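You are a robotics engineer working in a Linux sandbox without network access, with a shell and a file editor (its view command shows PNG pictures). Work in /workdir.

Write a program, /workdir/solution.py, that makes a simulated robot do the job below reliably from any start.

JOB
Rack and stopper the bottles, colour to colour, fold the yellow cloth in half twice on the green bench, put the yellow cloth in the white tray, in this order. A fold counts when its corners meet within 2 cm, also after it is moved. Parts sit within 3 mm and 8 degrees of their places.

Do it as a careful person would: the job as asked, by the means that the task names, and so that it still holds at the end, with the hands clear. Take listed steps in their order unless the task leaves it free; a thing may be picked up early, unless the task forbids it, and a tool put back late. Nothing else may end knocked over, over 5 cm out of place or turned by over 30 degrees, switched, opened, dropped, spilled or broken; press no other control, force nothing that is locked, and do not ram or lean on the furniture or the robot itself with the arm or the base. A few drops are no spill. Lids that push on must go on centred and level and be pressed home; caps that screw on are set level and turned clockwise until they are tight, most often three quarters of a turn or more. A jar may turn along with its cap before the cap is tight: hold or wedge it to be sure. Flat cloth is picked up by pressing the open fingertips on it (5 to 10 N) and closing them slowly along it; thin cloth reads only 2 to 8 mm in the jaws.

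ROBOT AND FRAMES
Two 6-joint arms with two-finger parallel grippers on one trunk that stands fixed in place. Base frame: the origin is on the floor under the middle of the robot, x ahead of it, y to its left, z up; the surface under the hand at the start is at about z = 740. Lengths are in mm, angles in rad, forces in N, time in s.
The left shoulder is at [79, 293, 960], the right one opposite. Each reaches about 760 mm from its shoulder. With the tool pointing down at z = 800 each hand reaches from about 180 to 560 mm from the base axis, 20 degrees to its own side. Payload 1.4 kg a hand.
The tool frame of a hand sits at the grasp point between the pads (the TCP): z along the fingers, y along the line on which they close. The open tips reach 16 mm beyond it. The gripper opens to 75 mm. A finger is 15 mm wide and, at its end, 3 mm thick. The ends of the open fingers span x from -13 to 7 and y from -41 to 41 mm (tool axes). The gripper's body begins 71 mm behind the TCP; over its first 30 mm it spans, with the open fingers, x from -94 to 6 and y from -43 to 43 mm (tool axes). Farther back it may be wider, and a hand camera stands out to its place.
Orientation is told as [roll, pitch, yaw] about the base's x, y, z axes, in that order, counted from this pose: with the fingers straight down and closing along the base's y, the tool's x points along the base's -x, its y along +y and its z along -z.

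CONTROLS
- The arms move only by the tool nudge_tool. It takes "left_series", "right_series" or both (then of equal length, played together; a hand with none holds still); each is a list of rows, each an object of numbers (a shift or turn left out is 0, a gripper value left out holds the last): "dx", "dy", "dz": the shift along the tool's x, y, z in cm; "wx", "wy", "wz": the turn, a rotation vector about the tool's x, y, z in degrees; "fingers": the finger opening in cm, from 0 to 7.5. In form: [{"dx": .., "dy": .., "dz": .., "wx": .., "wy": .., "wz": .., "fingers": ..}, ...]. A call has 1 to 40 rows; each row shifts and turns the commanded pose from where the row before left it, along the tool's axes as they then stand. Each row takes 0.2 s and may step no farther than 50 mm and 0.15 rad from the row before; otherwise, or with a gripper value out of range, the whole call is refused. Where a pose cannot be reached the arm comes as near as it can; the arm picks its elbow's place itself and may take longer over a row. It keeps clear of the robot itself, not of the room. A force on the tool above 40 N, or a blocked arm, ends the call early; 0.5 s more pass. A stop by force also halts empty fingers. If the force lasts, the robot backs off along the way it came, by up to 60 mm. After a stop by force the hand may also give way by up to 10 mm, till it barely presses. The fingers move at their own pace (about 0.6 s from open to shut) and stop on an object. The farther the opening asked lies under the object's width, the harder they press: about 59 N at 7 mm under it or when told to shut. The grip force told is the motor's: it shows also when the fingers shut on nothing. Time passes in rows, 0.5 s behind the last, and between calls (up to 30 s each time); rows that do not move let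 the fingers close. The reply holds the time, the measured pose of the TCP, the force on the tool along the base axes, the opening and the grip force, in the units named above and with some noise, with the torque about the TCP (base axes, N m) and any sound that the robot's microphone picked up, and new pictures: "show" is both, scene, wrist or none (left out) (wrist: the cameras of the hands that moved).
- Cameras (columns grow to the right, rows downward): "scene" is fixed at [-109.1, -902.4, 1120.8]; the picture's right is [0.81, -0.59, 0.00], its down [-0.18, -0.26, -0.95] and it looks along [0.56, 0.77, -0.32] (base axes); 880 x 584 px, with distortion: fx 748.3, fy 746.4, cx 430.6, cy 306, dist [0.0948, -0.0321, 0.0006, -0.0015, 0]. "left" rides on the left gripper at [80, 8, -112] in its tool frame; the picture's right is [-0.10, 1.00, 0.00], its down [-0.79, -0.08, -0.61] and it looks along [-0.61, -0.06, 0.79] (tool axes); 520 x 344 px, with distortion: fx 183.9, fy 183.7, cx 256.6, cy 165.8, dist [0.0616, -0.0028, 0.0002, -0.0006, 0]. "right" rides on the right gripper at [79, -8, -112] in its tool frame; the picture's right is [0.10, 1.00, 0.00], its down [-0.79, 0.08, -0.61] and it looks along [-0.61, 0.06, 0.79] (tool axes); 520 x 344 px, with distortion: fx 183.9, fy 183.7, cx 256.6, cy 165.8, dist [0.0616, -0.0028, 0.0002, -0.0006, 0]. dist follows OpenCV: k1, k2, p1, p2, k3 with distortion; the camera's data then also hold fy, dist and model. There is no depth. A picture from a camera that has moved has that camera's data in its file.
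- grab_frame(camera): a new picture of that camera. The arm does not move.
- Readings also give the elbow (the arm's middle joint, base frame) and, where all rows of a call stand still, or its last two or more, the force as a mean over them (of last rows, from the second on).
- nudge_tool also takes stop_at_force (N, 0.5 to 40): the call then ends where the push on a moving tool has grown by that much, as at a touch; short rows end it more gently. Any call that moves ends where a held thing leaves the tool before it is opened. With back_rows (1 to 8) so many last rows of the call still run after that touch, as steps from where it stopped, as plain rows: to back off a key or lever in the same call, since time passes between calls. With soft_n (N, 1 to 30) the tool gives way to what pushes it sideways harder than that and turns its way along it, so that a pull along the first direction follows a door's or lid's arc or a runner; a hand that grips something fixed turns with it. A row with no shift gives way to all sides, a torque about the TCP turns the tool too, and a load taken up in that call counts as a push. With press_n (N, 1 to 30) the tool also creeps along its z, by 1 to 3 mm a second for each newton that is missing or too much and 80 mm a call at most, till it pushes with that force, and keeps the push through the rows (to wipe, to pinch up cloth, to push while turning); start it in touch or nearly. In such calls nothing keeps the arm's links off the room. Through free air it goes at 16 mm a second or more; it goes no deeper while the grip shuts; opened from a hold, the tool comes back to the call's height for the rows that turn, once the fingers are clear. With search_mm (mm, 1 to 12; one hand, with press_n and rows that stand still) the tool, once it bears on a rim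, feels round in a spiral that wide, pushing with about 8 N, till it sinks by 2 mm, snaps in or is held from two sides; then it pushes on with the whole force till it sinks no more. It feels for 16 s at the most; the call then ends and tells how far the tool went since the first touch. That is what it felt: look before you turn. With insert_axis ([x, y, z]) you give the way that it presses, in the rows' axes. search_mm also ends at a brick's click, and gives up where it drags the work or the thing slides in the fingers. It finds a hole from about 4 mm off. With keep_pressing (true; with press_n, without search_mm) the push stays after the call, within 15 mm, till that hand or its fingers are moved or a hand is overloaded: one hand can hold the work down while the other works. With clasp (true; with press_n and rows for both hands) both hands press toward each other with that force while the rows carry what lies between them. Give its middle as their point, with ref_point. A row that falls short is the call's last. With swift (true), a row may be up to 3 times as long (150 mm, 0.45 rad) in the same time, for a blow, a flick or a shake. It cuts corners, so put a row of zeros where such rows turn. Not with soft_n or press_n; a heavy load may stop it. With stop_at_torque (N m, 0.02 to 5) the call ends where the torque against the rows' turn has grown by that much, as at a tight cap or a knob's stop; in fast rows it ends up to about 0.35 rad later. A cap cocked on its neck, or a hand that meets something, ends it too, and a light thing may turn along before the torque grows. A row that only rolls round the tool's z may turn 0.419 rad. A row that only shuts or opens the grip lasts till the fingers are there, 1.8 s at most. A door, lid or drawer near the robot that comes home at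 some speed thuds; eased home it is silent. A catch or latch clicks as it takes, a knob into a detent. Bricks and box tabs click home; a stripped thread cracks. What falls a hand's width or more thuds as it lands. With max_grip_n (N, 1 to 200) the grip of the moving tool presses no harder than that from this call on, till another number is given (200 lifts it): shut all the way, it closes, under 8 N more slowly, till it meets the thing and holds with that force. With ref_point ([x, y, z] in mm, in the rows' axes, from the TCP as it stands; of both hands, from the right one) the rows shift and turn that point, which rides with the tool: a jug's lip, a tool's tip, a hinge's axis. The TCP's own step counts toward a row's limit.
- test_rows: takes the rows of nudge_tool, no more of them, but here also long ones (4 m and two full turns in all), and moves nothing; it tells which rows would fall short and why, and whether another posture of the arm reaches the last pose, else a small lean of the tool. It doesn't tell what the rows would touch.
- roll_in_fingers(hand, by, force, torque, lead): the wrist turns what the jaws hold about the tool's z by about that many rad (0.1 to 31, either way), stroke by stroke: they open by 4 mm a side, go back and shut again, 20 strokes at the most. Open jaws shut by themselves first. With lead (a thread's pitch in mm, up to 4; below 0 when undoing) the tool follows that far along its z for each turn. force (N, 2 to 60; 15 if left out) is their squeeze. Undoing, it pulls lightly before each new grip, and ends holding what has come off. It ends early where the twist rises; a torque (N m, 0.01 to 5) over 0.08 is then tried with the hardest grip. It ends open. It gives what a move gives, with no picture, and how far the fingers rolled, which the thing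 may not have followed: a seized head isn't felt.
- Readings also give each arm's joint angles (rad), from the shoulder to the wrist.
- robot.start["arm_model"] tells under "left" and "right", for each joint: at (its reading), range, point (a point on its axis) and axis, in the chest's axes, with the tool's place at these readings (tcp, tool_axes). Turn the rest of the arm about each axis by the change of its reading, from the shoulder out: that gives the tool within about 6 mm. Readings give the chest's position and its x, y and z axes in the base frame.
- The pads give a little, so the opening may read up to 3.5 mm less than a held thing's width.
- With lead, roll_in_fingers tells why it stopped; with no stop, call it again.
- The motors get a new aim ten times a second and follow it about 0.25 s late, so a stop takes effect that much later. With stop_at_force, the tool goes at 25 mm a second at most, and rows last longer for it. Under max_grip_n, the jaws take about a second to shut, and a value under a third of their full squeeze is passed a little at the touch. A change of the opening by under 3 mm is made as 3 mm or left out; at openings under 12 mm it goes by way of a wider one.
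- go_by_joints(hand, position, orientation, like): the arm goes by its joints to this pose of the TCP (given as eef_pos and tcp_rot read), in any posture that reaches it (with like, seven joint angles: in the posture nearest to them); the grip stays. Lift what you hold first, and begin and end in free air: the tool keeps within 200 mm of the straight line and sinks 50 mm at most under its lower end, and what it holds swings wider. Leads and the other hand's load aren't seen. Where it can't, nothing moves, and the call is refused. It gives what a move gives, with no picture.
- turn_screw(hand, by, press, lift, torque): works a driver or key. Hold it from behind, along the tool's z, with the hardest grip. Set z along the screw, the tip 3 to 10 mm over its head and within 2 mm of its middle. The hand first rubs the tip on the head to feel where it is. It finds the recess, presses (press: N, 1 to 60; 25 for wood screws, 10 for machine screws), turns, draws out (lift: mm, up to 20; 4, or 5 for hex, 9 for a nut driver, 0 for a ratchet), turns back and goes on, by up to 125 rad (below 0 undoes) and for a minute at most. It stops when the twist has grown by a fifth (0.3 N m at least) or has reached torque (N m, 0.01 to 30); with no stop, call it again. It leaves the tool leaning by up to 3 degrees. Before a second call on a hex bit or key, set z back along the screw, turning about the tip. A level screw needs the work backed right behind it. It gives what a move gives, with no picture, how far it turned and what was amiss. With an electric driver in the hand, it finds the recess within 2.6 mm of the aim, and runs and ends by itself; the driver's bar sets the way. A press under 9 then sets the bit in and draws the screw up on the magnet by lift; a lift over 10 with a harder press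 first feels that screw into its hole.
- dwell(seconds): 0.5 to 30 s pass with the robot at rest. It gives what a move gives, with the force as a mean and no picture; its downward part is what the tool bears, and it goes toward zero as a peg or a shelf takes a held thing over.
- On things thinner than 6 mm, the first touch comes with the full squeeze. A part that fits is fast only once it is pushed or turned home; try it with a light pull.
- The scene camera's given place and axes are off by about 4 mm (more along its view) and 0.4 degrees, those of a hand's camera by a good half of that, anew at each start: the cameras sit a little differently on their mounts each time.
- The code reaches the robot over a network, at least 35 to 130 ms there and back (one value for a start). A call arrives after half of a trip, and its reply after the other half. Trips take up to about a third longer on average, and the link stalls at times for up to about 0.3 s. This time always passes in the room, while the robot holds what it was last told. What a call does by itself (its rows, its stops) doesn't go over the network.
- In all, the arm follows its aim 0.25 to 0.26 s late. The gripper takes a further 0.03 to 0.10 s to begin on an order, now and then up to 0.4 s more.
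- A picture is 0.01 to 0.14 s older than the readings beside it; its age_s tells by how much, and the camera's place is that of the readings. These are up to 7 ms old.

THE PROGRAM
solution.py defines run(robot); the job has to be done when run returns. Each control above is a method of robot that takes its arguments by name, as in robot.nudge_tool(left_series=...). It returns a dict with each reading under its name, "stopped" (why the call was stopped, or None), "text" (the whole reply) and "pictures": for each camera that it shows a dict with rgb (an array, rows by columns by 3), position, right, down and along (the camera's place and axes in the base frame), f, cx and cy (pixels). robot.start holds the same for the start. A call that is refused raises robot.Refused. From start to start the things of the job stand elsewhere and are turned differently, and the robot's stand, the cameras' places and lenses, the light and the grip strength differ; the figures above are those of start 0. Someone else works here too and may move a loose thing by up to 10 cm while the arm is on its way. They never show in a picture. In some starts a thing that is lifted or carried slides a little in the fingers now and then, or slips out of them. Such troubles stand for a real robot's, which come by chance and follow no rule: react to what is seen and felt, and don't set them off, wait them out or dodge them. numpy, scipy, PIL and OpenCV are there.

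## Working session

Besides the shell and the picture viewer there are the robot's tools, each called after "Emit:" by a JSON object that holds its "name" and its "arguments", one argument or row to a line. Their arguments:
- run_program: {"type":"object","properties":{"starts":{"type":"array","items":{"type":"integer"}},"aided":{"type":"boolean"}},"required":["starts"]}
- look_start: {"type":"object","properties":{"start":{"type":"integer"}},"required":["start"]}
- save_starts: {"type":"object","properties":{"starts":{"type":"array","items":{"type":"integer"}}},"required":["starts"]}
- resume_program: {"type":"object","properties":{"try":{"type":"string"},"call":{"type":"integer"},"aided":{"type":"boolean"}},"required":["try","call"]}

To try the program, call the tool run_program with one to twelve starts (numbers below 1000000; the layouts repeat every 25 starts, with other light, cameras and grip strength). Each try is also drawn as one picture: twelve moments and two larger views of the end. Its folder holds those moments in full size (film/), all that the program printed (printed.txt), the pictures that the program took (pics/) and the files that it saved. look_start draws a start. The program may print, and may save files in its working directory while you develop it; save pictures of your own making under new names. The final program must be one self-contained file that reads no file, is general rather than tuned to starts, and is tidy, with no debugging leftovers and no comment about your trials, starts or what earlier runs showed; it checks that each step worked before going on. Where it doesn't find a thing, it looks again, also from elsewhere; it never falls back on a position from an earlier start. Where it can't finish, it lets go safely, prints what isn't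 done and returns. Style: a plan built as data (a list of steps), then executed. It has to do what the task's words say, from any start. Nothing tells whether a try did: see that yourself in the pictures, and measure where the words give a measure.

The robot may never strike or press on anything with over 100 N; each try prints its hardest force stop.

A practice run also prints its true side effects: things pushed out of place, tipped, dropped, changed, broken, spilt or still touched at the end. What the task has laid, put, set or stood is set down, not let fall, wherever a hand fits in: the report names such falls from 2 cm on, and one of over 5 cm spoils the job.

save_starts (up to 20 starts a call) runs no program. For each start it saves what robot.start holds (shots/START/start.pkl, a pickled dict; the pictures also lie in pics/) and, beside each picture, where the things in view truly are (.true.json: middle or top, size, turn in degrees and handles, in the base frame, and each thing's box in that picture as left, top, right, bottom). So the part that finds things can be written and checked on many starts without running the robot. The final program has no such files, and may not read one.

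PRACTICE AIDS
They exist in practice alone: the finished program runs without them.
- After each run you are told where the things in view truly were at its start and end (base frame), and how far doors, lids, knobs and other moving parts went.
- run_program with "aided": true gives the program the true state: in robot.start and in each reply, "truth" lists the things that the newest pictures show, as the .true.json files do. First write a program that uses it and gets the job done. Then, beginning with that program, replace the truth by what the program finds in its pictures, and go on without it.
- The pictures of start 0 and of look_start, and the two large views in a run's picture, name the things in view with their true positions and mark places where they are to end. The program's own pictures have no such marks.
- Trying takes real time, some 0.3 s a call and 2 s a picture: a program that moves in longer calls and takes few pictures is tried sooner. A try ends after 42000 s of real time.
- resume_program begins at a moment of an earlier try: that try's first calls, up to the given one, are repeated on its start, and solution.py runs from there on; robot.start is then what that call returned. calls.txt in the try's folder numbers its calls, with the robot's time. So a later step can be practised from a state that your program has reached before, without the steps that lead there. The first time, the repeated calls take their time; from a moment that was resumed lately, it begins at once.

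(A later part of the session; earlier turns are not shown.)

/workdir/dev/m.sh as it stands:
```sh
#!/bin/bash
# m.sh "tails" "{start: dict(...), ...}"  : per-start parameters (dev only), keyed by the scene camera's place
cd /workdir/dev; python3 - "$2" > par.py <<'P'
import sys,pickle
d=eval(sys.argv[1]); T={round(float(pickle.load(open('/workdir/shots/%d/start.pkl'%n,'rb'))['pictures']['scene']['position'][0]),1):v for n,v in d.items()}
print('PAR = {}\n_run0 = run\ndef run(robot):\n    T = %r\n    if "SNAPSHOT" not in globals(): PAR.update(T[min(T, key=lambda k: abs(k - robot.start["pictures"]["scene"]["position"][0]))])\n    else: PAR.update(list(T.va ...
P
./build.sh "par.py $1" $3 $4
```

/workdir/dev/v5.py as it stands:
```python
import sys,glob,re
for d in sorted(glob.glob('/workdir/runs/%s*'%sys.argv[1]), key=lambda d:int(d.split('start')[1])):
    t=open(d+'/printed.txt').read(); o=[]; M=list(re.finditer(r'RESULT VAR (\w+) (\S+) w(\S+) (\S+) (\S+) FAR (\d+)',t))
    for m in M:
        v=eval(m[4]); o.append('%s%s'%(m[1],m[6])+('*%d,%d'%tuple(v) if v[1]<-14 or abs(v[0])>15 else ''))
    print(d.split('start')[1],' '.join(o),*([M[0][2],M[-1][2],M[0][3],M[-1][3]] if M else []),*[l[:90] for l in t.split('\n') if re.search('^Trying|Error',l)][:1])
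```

```bash
cd /workdir; ls dev; cat dev/m6_cloth.py
```

```text
build.sh
c.sh
c1.py
c2.py
c3.py
c4.py
c5.py
cal1.py
cal2.py
cal3.py
cal4.py
cal5.py
cal6.py
dbg.py
e1.py
e10.py
e11.py
e12.py
e13.py
e14.py
e2.py
e3.py
e4.py
e5.py
e5b.py
e6.py
e6b.py
e7.py
e8.py
e9.py
ed.py
f1.py
f2.py
g.sh
g1.py
g10.py
g11.py
g12.py
g13.py
g14.py
g15.py
g16.py
g17.py
g2.py
g3.py
g4.py
g5.py
g6.py
g7.py
g8.py
g9.py
h.sh
hooks.py
kin0.py
l2.sh
last.sh
log0.py
m.sh
m1_base.py
m2_vision.py
m3_world.py
m4_motion.py
m5_bottles.py
m6_cloth.py
m7_plan.py
old
p.sh
par.py
plot.py
poses5.pkl
pre.py
qc5.pkl
r.sh
raw.py
s.sh
sc.py
sh.py
sheet.py
sv.py
t_a.py
t_b.py
t_c.py
t_f.py
t_f2.py
t_ik.py
t_j.py
t_k.py
t_l.py
t_m.py
t_p.py
t_q.py
t_r.py
t_reach.py
t_s.py
t_w.py
t_x.py
two.py
v.py
v.sh
v3.py
v3.sh
v4.py
v5.py
vis0.py
w.py
way.py
x_cloth.py


# ---------------------------------------------------------------- the cloth

TIP = np.array([5.0, 0.0, 16.0])
SINGLE_PINCH, DOUBLE_PINCH, SCOOP_OPENING = 42.0, 54.0, 36.0
TWO_LAYERS = 2.6
SIDE_INSET, HEM_INSET, CREASE_INSET = 20.0, 39.0, 44.0
PINCH_TILT, HANG_TILT, HANG_YAW, HANG_ROLL = 10, 25, 13, 12
EVERYTHING = ("ring", "bottle", "stopper", "tray", "corner")


def tip_at(point, height, tilt, heading, roll=0.0, tip=TIP):
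    """The tool's pose with its fingertips over a point, this high over the bench."""
    axes = aim(tilt, heading, roll)
    return pose(np.r_[point[:2], BENCH + height] - axes @ tip, axes)


def tip_of(arm):
    return apply(arm.pose, TIP)


def least_tilt(arm, poses_for):
    """The steepest lean of the fingers at which the arm reaches all the poses."""
    for tilt in range(10, 45, 5):
        if all(arm.room(goal) > 14 for goal in poses_for(tilt)):
            return tilt
    raise Trouble(f"the cloth is out of the {arm.side} arm's reach")


def cloth_size(world):
    """The cloth's depth away from the robot and its width."""
    near_right, far_right, far_left, near_left = world.cloth
    return np.linalg.norm([far_right + far_left - near_right - near_left,
                           near_left + far_left - near_right - far_right], axis=1) / 2


def cloth_heading(world):
    near_right, far_right, far_left, near_left = world.cloth
    return bearing(near_left + far_left - near_right - far_right) - 90


def find_tray(cell):
    """Find the white tray and look at it from several sides, which also tells how the right arm is off."""
    arm, tray = cell.right, cell.world["white tray"]
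    cell.rise(arm, BENCH + 170)
    for y in (-380, -260, -480, -140):
        cell.move(arm, pose([400, y, BENCH + 210], aim(12, 0)), fingers=75)
        cell.look(arm, EVERYTHING)
        if tray.seen:
            break
    else:
        raise Trouble("cannot find the white tray")
    for back, left, height, tilt, heading in ((110, -50, 150, 5, 40), (50, 70, 170, 20, -40), (120, 100, 190, 15, 15)):
        goal = pose(tray.foot + [-back, left, height], aim(tilt, heading))
        if arm.room(goal) > 8:
            cell.move(arm, goal)
            cell.look(arm, EVERYTHING)


def find_cloth(cell, arm, looks=1, corners=4):
    """Look at the cloth from one place after another until so many corners, the right ones first, were seen."""
    world, wanted = cell.world, cell.world.corners[:corners]
    for corner in world.corners:
        corner.sightings = 0
    cell.rise(arm, BENCH + 170)
    for ahead, aside in ((20, 0.3), (-10, 0), (50, 0.15), (-40, 0.45), (80, 0), (20, -0.15), (-70, 0.2), (20, 0.6)):
        x, y = world.cloth_edge
        spot = np.array([max(x + ahead, 255), y + aside * (arm.base[1] - y), BENCH + 190])
        goal = pose(spot, aim(20, 0, -np.clip((arm.base[1] - spot[1]) / 25, -15, 15)))
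        if arm.room(goal) > 8:
            cell.move(arm, goal, fingers=12)
            rim = cell.look(arm, EVERYTHING).cloth_rim()[0]
            if len(rim):
                world.cloth_rim = rim[:, :2]
                world.cloth_edge = rim[:, 0].min(), (rim[:, 1].min() + rim[:, 1].max()) / 2
            if all(corner.sightings >= looks for corner in wanted):
                return
    if not all(corner.sightings for corner in wanted):
        raise Trouble("cannot find the corners of the cloth")


def find_cloth_and_tray(cell):
    world = cell.world
    world.forget_cloth()
    world.cloth_edge = world.cloth_edge or tuple(world["blue ring"].foot[:2] - [70, 320])
    cell.park(cell.right)
    find_cloth(cell, cell.left)
    cell.park(cell.left)
    find_tray(cell)
    cell.park(cell.right)


def cloth_is(world, shares, tolerance):
    """Whether the cloth's depth and width are these shares of what they were when it lay open."""
    return np.all(np.abs(cloth_size(world) - world.flat_size * shares) < tolerance)


def check_flat(cell):
    """The cloth must lie open, as a rectangle."""
    world = cell.world
    if not (world.cloth_known and world["white tray"].known):
        raise Trouble("the cloth or the tray was not found")
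    near_right, far_right, far_left, near_left = world.cloth
    world.flat_size = cloth_size(world)
    if np.linalg.norm(near_right + far_left - far_right - near_left) > 25 or world.flat_size.min() < 150:
        raise Trouble("the cloth does not lie open")


def check_halved(cell):
    find_cloth(cell, cell.right)
    if not cloth_is(cell.world, (0.5, 1), (14, 25)):
        raise Trouble("the cloth does not lie folded in half")


def check_quartered(cell):
    """The cloth must reach as far along the second crease, and away from it, as a quarter does."""
    world = cell.world
    find_cloth(cell, cell.right, looks=2, corners=2)
    heading = bearing(world.cloth[1] - world.cloth[0])
    size = np.array([np.linalg.norm(world.cloth[1] - world.cloth[0]),
                     np.percentile((world.cloth_rim - world.cloth[0]) @ toward(heading + 90), 85)])
    if np.any(np.abs(size - world.flat_size / 2) > 35):
        raise Trouble("the cloth does not lie folded in four")


def check_in_tray(cell):
    """All that is seen of the cloth must lie within the tray's rim."""
    arm, tray = cell.right, cell.world["white tray"]
    cell.rise(arm, BENCH + 170)
    spot = tray.foot + [-90, 20, 190]
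    cell.move(arm, pose(spot, aim(15, 0)), fingers=12)
    rim = cell.look(arm, ["tray"]).cloth_rim(BENCH + TRAY_FLOOR + 5)[0]
    inside = np.all(np.abs(apply(inverse(tray.frame), rim)[:, :2]) < TRAY_HALF, axis=1)
    if len(rim) < 100 or inside.mean() < 0.98:
        raise Trouble("the cloth does not lie within the tray")


def press_on(cell, spots, tilts, opening, force):
    """Set the open fingertips on the cloth and press; spots() tells each hand's point and heading."""
    world, arms = cell.world, list(tilts)
    drift = {arm: np.zeros(2) for arm in arms}

    def goals(height, roll=0):
        return {arm: tip_at(point - drift[arm], height, tilts[arm], heading, -roll * np.sin(np.radians(heading)))
                for arm, (point, heading) in spots().items() if arm in arms}

    for height, roll in ((130, 15), (70, 5), (30, 0)):
        cell.move_both(goals(height, roll), fingers=opening)
        cell.look_both(arms, EVERYTHING)
        if not world.cloth_known:
            raise Trouble("the cloth has moved")
    for attempt in range(8):
        cell.move_both(goals(10), step=10)
        cell.move_both(goals(1), step=4, free=False)
        cell.push(arms, force)
        for arm in arms:
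            world.touch(arm, TIP, BENCH + 1.5, 1.5)
        cell.look_both(arms, ["corner"])
        misses = {arm: tip_of(arm)[:2] - point for arm, (point, _) in spots().items()}
        arms = [arm for arm in arms if abs(misses[arm] @ arm.pose[:2, 1]) > 1.8 + 0.2 * attempt
                or np.linalg.norm(misses[arm]) > 7]
        if not arms:
            return cell.push(list(tilts), force)
        for arm in arms:
            drift[arm] += 0.6 * misses[arm]
        cell.push(arms, 0)
        cell.move_both({arm: shifted(arm.pose, UP * 25) for arm in arms}, step=10)
    raise Trouble("cannot set the fingers on the middle of the cloth")


def shut_on_cloth(cell, arms):
    """Shut the fingers; they must end with cloth between them."""
    for _ in range(3):
        with suppress(Trouble):
            cell.grip(arms, 0, rows=3, max_grip_n=200)
            break
    if not all(1.2 < arm.width < 9 for arm in arms):
        raise Trouble("the fingers did not get hold of the cloth")


def expect_cloth(cell, shares, tolerance):
    """Look for the cloth if it was handled since; it must lie as the step needs it."""
    if not cell.world.cloth_known:
        find_cloth(cell, cell.right)
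    if not cloth_is(cell.world, shares, tolerance):
        raise Trouble("the cloth lies rumpled")


def fold_lengthwise(cell):
    """With both hands, lift the cloth by its middle line and lay it down with the crease toward the robot."""
    world, left, right = cell.world, cell.left, cell.right

    def spots():
        near_right, far_right, far_left, near_left = world.cloth
        heading = cloth_heading(world)
        inward = SIDE_INSET * toward(heading + 90)
        return {left: ((near_left + far_left) / 2 - inward, heading - 90),
                right: ((near_right + far_right) / 2 + inward, heading + 90)}

    def course(arm, point, heading, tilt):
        side = 1 if arm is left else -1
        y = world.cloth[:, 1].mean() + side * span / 2
        return [tip_at(point, 30, tilt, heading), tip_at(point, 100, tilt, heading, 12 * side)] + [
            tip_at((x, y), height, tilt, -90 * side, roll * side) for x, height, roll in
            ((505, 160, 20), (505, 160, 20), (490, 132, 20), (440, 122, 20), (380, 90, 15), (290, 10, 0))]

    expect_cloth(cell, (1, 1), (45, 25))
    cell.park(left, right)
    span = cloth_size(world)[1] - 2 * SIDE_INSET
    tilts = {arm: least_tilt(arm, lambda tilt: course(arm, *spot, tilt)) for arm, spot in spots().items()}
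    press_on(cell, spots, tilts, SINGLE_PINCH, 6)
    headings = {arm: heading for arm, (_, heading) in spots().items()}
    span = np.linalg.norm(tip_of(left) - tip_of(right))
    courses = {arm: course(arm, tip_of(arm), headings[arm], tilts[arm]) for arm in tilts}
    world.forget_cloth()
    shut_on_cloth(cell, tilts)
    cell.push(tilts, 0)
    for station in zip(*courses.values()):
        cell.trace([dict(zip(courses, station))])
    cell.grip(tilts, 24)
    world.forget_cloth((5, 3, 3, 5))
    world.cloth_edge = tuple((tip_of(left) + tip_of(right))[:2] / 2)
    cell.move_both({arm: shifted(arm.pose, UP * 100) for arm in tilts}, step=12)
    cell.look_both(tilts, ["corner"])
    cell.park(left, right)


def fold_across(cell):
    """With the right hand, lift the doubled cloth by its middle and lay it down with the crease to the right."""
    world, arm = cell.world, cell.right

    def spots():
        heading = cloth_heading(world)
        return {arm: (world.cloth[1:3].mean(0) - HEM_INSET * toward(heading) + 2 * toward(heading + 90), heading)}

    cell.move(cell.left, pose([230, 480, BENCH + 200], aim(10, 30)))
    expect_cloth(cell, (0.5, 1), (20, 60))
    press_on(cell, spots, {arm: PINCH_TILT}, DOUBLE_PINCH, 7)
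    raise_ridge(cell, arm)
    lay_across(cell, arm)


def raise_ridge(cell, arm):
    """Draw both layers up into a ridge; the fingers then only rest on the bench."""
    with suppress(Trouble):
        cell.grip([arm], 24, rows=1, max_grip_n=200)
    cell.push([arm], 1)


def lay_across(cell, arm):
    world, heading = cell.world, cloth_heading(cell.world)
    world.forget_cloth((5, 3, 3, 5))
    shut_on_cloth(cell, [arm])
    if arm.width < TWO_LAYERS:
        with suppress(Trouble):
            cell.grip([arm], SINGLE_PINCH)
        raise Trouble("the fingers got hold of the upper layer only")
    cell.push([arm], 0)
    point = tip_of(arm)[:2]

    def hanging(left, height):
        """The hand leans as the cloth wants to hang, so that no pleat forms, and rolls no more than it must."""
        poses = [tip_at(point + [0, left], height, HANG_TILT, HANG_YAW, roll) for roll in range(HANG_ROLL, 45, 3)]
        return next((goal for goal in poses if arm.room(goal) > 15), poses[-1])

    lift = [tip_at(point, 30, PINCH_TILT, heading), tip_at(point + [0, 20], 120, HANG_TILT, heading, 10),
            hanging(70, 198), hanging(160, 198), hanging(155, 188)]
    # The hanging ends skim the bench until they all trail; only then does the hand come down.
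    lay = [hanging(90, 166), hanging(-45, 118), tip_at(point - [0, 140], 12, PINCH_TILT, 4, 32)]
    for stations in (lift, lay):
        cell.trace([{arm: station} for station in stations], step=9)
    cell.grip([arm], 24)
    world.forget_cloth((12, 9, 5, 7))
    world.cloth_edge = tuple(tip_of(arm)[:2] + [-75, 80])
    cell.rise(arm, BENCH + 125, step=12)


def scoop(cell, arm, foot, heading):
    """Slide the lower finger under the raised crease and shut the upper one on it."""
    def lower_tip(width):
        return TIP - [0, width / 2 + 3, 0]

    def at(back, height, width=SCOOP_OPENING):
        return tip_at(foot - back * toward(heading + 90), height, 15, heading, 48, lower_tip(width))

    cell.move(arm, at(24, 50), fingers=SCOOP_OPENING)
    cell.move(arm, at(24, 8), step=10)
    cell.move(arm, at(24, 0), step=4, free=False)
    cell.push([arm], 3)
    cell.world.touch(arm, lower_tip(SCOOP_OPENING), BENCH, 0.5)
    cell.push([arm], 0)
    cell.move(arm, at(24, 8), step=4)
    cell.move(arm, at(17, 4), at(0, 2.7), step=4, free=False)
    widths = [*np.linspace(SCOOP_OPENING, 12, 8)[1:], 6, 0]
    postures, leads = arm.plan([at(0, 4 - 2 * width / SCOOP_OPENING, width) for width in widths for _ in range(2)])
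    rows, arm.lead = arm.rows_to(postures, leads), leads[-1]
    for row, width in zip(rows[::2], widths):
        row["fingers"] = width / 10
    cell.world.forget_cloth((12, 9, 5, 7))
    with suppress(Trouble):
        cell.send({arm: rows}, max_grip_n=200)
    shut_on_cloth(cell, [arm])


def lay_in_tray(cell):
    """Take the folded cloth by its crease and draw it over the rim into the tray."""
    world, arm, tray = cell.world, cell.right, cell.world["white tray"]
    if not all(corner.known for corner in world.corners[:2]):
        check_quartered(cell)
    near_right, far_right = world.cloth[:2]
    heading = bearing(far_right - near_right)
    foot = far_right - CREASE_INSET * toward(heading) + 8 * toward(heading + 90)
    along = (np.degrees(tray.place[3]) + 45) % 90 - 45
    middle = tray.foot[:2] + (60 - CREASE_INSET) * toward(along)

    def course(tilt):
        return [tip_at(foot, 40, tilt, heading, 40), tip_at(foot + [0, 50], 120, tilt, heading, 30)] + [
            tip_at(middle + y * toward(along + 90) - x * toward(along), height, tilt, along, roll) for x, y, height, roll in
            ((80, 240, 178, 25), (0, 215, 178, 25), (0, 190, 165, 25), (0, 100, 145, 20), (0, 20, 95, 15), (0, -75, 20, 15))]

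    tilt = least_tilt(arm, course)
    scoop(cell, arm, foot, heading)
    for station in course(tilt):
        cell.trace([{arm: station}], step=10)
    cell.grip([arm], 26)
    world.forget_cloth((13, 13, 8, 8))
    cell.rise(arm, BENCH + 100, step=12)
```

```bash
cd /workdir/dev; cat g17.py; cat c5.py; cat h.sh; cat build.sh; cat last.sh; cat sv.py
```

```text
def main(robot):
    cell = thaw(robot); arm = cell.right; heading = cloth_heading(cell.world)
    shut_on_cloth(cell, [arm]); cell.push([arm], 0); point = tip_of(arm)[:2]
    def at(x, y, h, tilt, yaw, roll=HANG_ROLL):
        poses = [tip_at(point + [x, y], h, tilt, yaw, roll) for roll in range(roll, 50, 3)]
        return next((goal for goal in poses if arm.room(goal) > 15), poses[-1])
    def say():
        t = tip_of(arm); print('RESULT VAR', (t - [0, 0, BENCH]).round(), str((true_corners() - [t[0], t[1], BENCH]).round().astype(int).tolist()).replace(' ', ''))
        if PAR.get('pics'): snap(cell, arm)
    for k, v in enumerate(PAR['v']):
        x0, y0, h0, tilt, yaw = v[0][:5]; r = v[0][5:]
        up = [tip_at(point, 30, PINCH_TILT, heading), tip_at(point + [0, 20], 120, tilt, heading, 10)] if k == 0 else [tip_at(point + [0, -60], 120, 20, 5, 15)]
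        cell.trace([{arm: s} for s in up + [at(x0, 70, 200, tilt, yaw, *r), at(x0, y0 + 5, 200, tilt, yaw, *r), at(*v[0])]], step=9); say()
        stations = [at(*p) for p in v[1:]] + [tip_at(point + [v[-1][0], -140], 12, PINCH_TILT, 4, 32)]
        if PAR.get('pics'):
            a = arm.pose
            for b in stations[:-1]:
                g = gap(a, b); n = int(np.linalg.norm(g[:3]) / 30) + 1
                for i in range(1, n + 1): cell.trace([{arm: shifted(a, g[:3] * i / n, g[3:] * i / n)}], step=9); say()
                a = b
            stations = stations[-1:]
        cell.trace([{arm: s} for s in stations], step=9); print('RESULT VAR', v, spread().split('rel ')[1])
    cell.grip([arm], 24); cell.rise(arm, BENCH + 125)
def js(a): return str(np.asarray(a).round().astype(int).tolist()).replace(' ', '')
def lays(cell, arm, point, heading, variants):
    def at(x, y, h, tilt, yaw):
        poses = [tip_at(point + [x, y], h, tilt, yaw, roll) for roll in range(HANG_ROLL, 45, 3)]
        return next((goal for goal in poses if arm.room(goal) > 15), poses[-1])
    for k, (name, v) in enumerate(variants):
        x0, y0, h0, tilt, yaw = v[0]
        up = [tip_at(point, 30, PINCH_TILT, heading), tip_at(point + [0, 20], 120, tilt, heading, 10)] if k == 0 else [tip_at(point + [0, -60], 120, 20, 5, 15)]
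        cell.trace([{arm: s} for s in up + [at(x0, 70, 200, tilt, yaw), at(x0, y0 + 5, 200, tilt, yaw), at(*v[0])]], step=9 if k == 0 else 13)
        c = true_corners() - tip_of(arm); hang = c[1]
        cell.trace([{arm: s} for s in [at(*p) for p in v[1:]] + [tip_at(point + [v[-1][0], -140], 12, PINCH_TILT, 4, 32)]], step=9)
        c = true_corners(); print('RESULT VAR', name, js(hang), 'w%.1f' % arm.width, js(c[1, :2] - c[0, :2]), spread().split('rel ')[1])
VARIANTS = [('A', [(0, 155, 188, 25, 13), (0, 90, 166, 25, 13), (0, -45, 118, 25, 13)]),
            ('D', [(-30, 155, 188, 25, 13), (40, 70, 160, 25, 13), (35, -45, 118, 25, 13)]),
            ('Y', [(0, 155, 188, 25, -12), (0, 70, 160, 25, -12), (0, -45, 118, 25, 13)]),
            ('T', [(0, 155, 188, 17, 13), (0, 90, 166, 17, 13), (0, -45, 118, 22, 13)])]
def lay_across(cell, arm):
    heading = cloth_heading(cell.world); cell.world.forget_cloth((5, 3, 3, 5)); shut_on_cloth(cell, [arm]); cell.push([arm], 0)
    n = len(VARIANTS); k = int(abs(cell.robot.start['pictures']['scene']['position'][0]) * 10) % n
    lays(cell, arm, tip_of(arm)[:2], heading, (VARIANTS * 5)[k:k + 12]); cell.grip([arm], 24); cell.rise(arm, BENCH + 125)
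def main(robot):
    cell = Cell(robot); find_parts(cell); go_on(cell, 7, 9); attempt(cell, fold_across, PLAN[9])
#!/bin/bash
# h.sh RUN_start CALL "dict args"
cd /workdir/dev; ./m.sh "${T:-g2.py}" "{0: dict($3)}" $1 $2 > /dev/null
#!/bin/bash
# build.sh final | build.sh "tail files" [run call]
cd /workdir/dev
if [ "$1" = final ]; then cat m[0-9]_*.py > ../solution.py
else (cat m[0-9]_*.py | sed 's/^def run(robot):/def main(robot):/'; cat hooks.py $1) > ../solution.py; fi
if [ -n "$2" ]; then python3 - $2 $3 >> ../solution.py <<'P'
import sys,pickle,glob,zlib,base64
d=glob.glob('/workdir/runs/%s*'%sys.argv[1])[0]; s=dict(pickle.load(open(d+'/log.pkl','rb'))[0][2]); s.pop('pictures',None)
print('SNAPSHOT = %r'%base64.b64encode(zlib.compress(pickle.dumps((pickle.load(open(d+'/frozen.pkl','rb'))[int(sys.argv[2])],s)))).decode())
P
fi
python3 -m py_compile ../solution.py && wc -l ../solution.py; date
#!/bin/bash
d=$(ls -d /workdir/runs/* | tail -1); basename $d; grep "RESULT [${1:-V}]\|Error\|Trouble\|TROUBLE" $d/printed.txt | cut -c8-${2:-150}
import json,glob,sys,subprocess,numpy as np,pickle
# sv.py cols [zoom]: side views of the last run, cropped round the cloth
d=sorted(glob.glob('/workdir/runs/*'))[-1]; fs=sorted(glob.glob(d+'/pics/*scene.png'))
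import cv2
ims=[]; z=float(sys.argv[2]) if len(sys.argv)>2 else 1.6; c=int(sys.argv[1])
for f in fs:
    I=cv2.imread(f); h=cv2.cvtColor(I,cv2.COLOR_BGR2HSV); m=((h[...,0]>17)&(h[...,0]<32)&(h[...,1]>130)&(h[...,2]>70)).astype(np.uint8)
    n,l,s,ce=cv2.connectedComponentsWithStats(m); k=1+np.argmax(s[1:,4]); x,y=ce[k]
    J=cv2.resize(cv2.getRectSubPix(I,(200,180),(float(x),float(y))),None,fx=z,fy=z,interpolation=cv2.INTER_CUBIC)
    W=cv2.resize(cv2.imread(f.replace('scene','right'))[:200,150:400],(J.shape[1],J.shape[1]*4//5)); J=np.vstack([J,W]); cv2.putText(J,f.split('/')[-1][:3],(4,18),0,.6,(0,0,255),2); ims.append(J)
while len(ims)%c: ims.append(0*ims[0])
cv2.imwrite('/workdir/pics/a.png',np.vstack([np.hstack(ims[i:i+c]) for i in range(0,len(ims),c)]))
```

Emit:
{"name": "resume_program", "arguments": {
  "try": "121_start104",
  "call": 66,
  "aided": true
}}

```text
start 104: the program ran to its end; ended at 162 s after 25 calls; force stops 0; side effects: none; picture: runs/122_start104/film.png
truly, at the start (base frame, mm): bottle rack middle [440.0, 260.0, 753.0], turned -90.0 degrees; red density bottle middle [624.0, 176.0, 783.0], turned -89.0 degrees; red stopper middle [553.0, 247.0, 765.0], turned -89.0 degrees; blue density bottle middle [622.0, 320.0, 783.0], turned -89.0 degrees; blue stopper middle [554.0, 175.0, 765.0], turned -89.0 degrees; black density bottle middle [623.0, 248.0, 783.0], turned -89.0 degrees; black stopper middle [552.0, 319.0, 765.0], turned -89.0 degrees; yellow cloth middle [514.0, -60.0, 741.0], its own corners [[367.0, -226.0, 741.0], [664.0, -229.0, 742.0], [662.0, 110.0, 741.0], [364.0, 106.0, 746.0]], 100% lying open; green bench top [520.0, -60.0, 740.0], turned -90.0 degrees; cloth tray top [510.0, -390.0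, 744.0], turned -90.0 degrees
truly, at the end (base frame, mm): bottle rack middle [440.0, 260.0, 753.0], turned -90.0 degrees; red density bottle middle [624.0, 176.0, 783.0], turned -89.0 degrees; red stopper middle [553.0, 247.0, 765.0], turned -89.0 degrees; blue density bottle middle [622.0, 320.0, 783.0], turned -89.0 degrees; blue stopper middle [554.0, 175.0, 765.0], turned -89.0 degrees; black density bottle middle [623.0, 248.0, 783.0], turned -89.0 degrees; black stopper middle [552.0, 319.0, 765.0], turned -89.0 degrees; yellow cloth middle [422.0, -119.0, 745.0], its own corners [[513.0, -73.0, 742.0], [518.0, -77.0, 741.0], [522.0, -72.0, 744.0], [520.0, -73.0, 743.0]], 26% lying open; green bench top [520.0, -60.0, 740.0], turned -90.0 degrees; cloth tray top [510.0, -390.0, 744.0], turned -90.0 degrees; white tray middle [510.0, -390.0, 752.0], turned -90.0 degrees; density bottle leaflet middle [788.0, -33.0, 873.0], turned -89.0 degrees; triaxial cell base middle [461.0, -355.0, 469.0], turned -90.0 degrees
```

```bash
cd /workdir/dev; tail -3 ../solution.py | cut -c1-300; ./last.sh; python3 sv.py 5 1.5
```

```text
        cell.trace([{arm: s} for s in stations], step=9); print('RESULT VAR', v, spread().split('rel ')[1])
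    cell.grip([arm], 24); cell.rise(arm, BENCH + 125)
SNAPSHOT = 'eJxsunk8VV/49y1zkiSEFCKVkCQZ917meZ6HI/N4TMc8FMpQUskQlVDGJISQtPcypkKkECqpVJIyJGXoWf3uu+/9eu7nOX/U632uPXzW57qutdY+djxj9kYZuv/5HM/al8bkERlKc8lK4w0I8w+Kkj7mFkjzkPYPo4b6uNBoLlFZacwhbi5UF1pWZlYa0/8cg/53D40K8vj7Db2nQtaZ0ylZ5ln7DBjSNqhkGRsb6/9Bn//5x4AuNMtVg3XXaM0hzaRgkJWMjvNm9GbTYF2Ol6jFEg3g/3yV
122_start104
VAR [356.  98. 184.] [[95,-7,58],[102,-14,64],[105,-4,72],[97,-8,62]]
VAR [374.  77. 175.] [[88,2,46],[93,-8,50],[99,3,59],[93,-2,50]]
VAR [392.  56. 171.] [[89,4,43],[94,-6,47],[104,4,58],[97,-1,48]]
VAR [410.  36. 167.] [[94,3,41],[98,-5,44],[105,7,54],[99,1,45]]
VAR [428.  15. 157.] [[95,7,32],[98,-3,35],[105,11,45],[99,4,36]]
VAR [427.  -7. 153.] [[95,6,28],[99,-1,30],[105,9,41],[100,3,32]]
VAR [425. -31. 144.] [[97,14,21],[101,10,23],[105,13,33],[102,12,25]]
VAR [426. -54. 135.] [[97,23,13],[101,20,15],[105,22,24],[102,21,17]]
VAR [424. -76. 126.] [[97,28,7],[101,24,8],[105,27,16],[102,26,10]]
VAR [ 424. -100.  119.] [[96,39,4],[100,33,3],[104,36,11],[102,35,6]]
VAR [(-30, 155, 188, 25, 13), (40, 70, 160, 25, 13), (35, -45, 118, 25, 13)] [[-7,1,-1],[-3,-3,-2],[2,1,2]] FAR 9
```

View /workdir/pics/a.png

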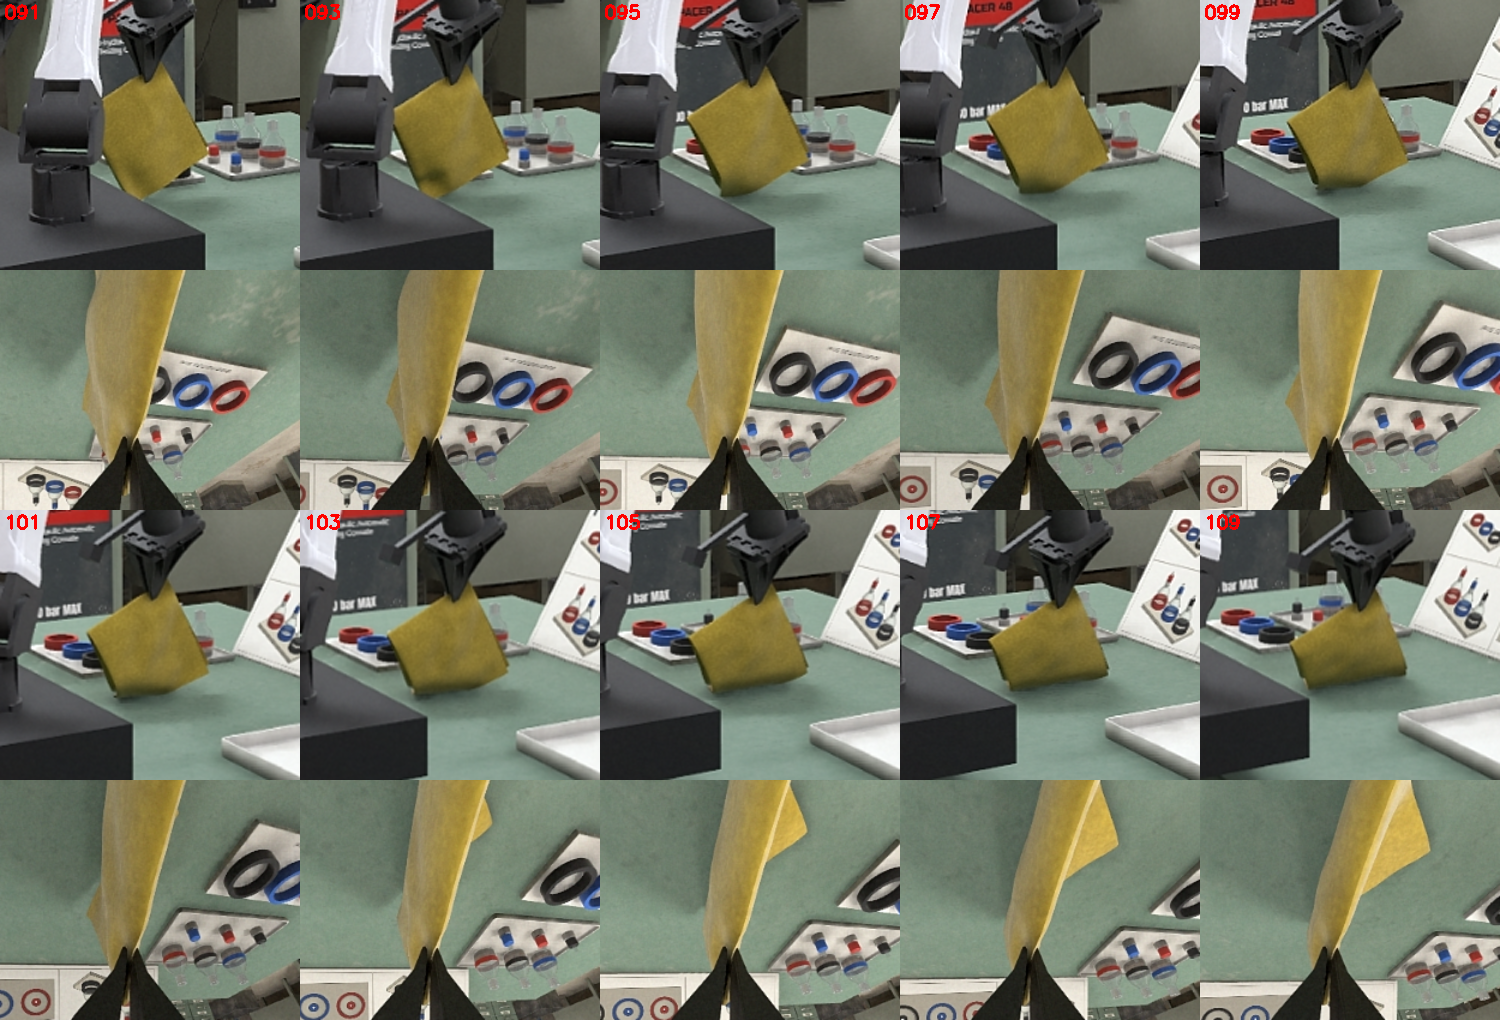

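```bash
cd /workdir/dev; python3 v5.py 121
```

```text
100 T11 A10 D8 Y10 T8 A12 D14 Y12 T10 A13 D15 Y15 [90,1,-133] [98,-35,-121] 4.1 3.7
101 Y12 T13 A15 D14 Y16 T10 A11 D12 Y13 T10 A13 D13 [88,-40,-122] [94,6,-125] 3.3 3.3
102 A8 D8 Y10 T9 A10 D8 Y10 T6 A10 D8 Y10 T8 [99,-4,-123] [90,2,-133] 3.5 3.2
103 D17 Y11 T10 A10 D11 Y11 T11 A10 D12 Y11 T12 A10 [102,-10,-122] [102,6,-119] 4.3 3.1
104 D77*-55,-35 Y73*-61,-28 T72*-61,-30 A72*-62,-28 D71*-62,-28 Y72*-63,-27 T74*-63,-29 A72*-63,-28 D74*-63,-29 Y75*-64,-28 T73*-62,-29 A73*-63,-29 [102,-12,-121] [51,-41,-120] 4.2 3.8
105 A18 D12 Y12 T9 A33*16,-29 D11 Y9 T9 A9 D10 Y11 T18 [87,-2,-136] [71,1,-147] 3.4 3.4
106 D9 Y10 T9 A10 D10 Y11 T9 A12 D10 Y11 T8 A10 [99,-17,-123] [102,0,-122] 3.4 3.1
107 Y13 T10 A15 D15 Y16 T11 A17 D15 Y16 T9 A14 D15 [81,-59,-126] [101,2,-128] 3.4 3.2
108 D11 Y11 T9 A12 D11 Y12 T10 A10 D10 Y10 T8 A10 [100,-8,-122] [104,2,-120] 3.4 3.1
109 Y17 T37*18,-32 A37*17,-33 D14 Y15 T38*18,-34 A40*18,-36 D14 Y15 T39*18,-35 A41*17,-37 D15 [81,-11,-140] [82,18,-140] 5.0 5.0
110 Y9 T9 A12 D11 Y12 T10 A11 D10 Y12 T11 A12 D12 [87,-55,-121] [103,11,-122] 4.0 3.8
111 T10 A9 D9 Y10 T9 A8 D10 Y9 T9 A11 D9 Y10 [85,-3,-136] [94,-35,-125] 4.2 3.6 Trying to find the cloth and the tray: cannot find the white tray.
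```

```bash
cd /workdir/dev; T=g17.py ./h.sh 121_start104 66 "v=[[(-30,155,188,25,13),(40,70,160,25,13),(35,-45,118,25,13)]]*5"; tail -1 ../solution.py | cut -c1-50
```

```text
SNAPSHOT = 'eJxsunk8VV/49y1zkiSEFCKVkCQZ917meZ6HI/
```

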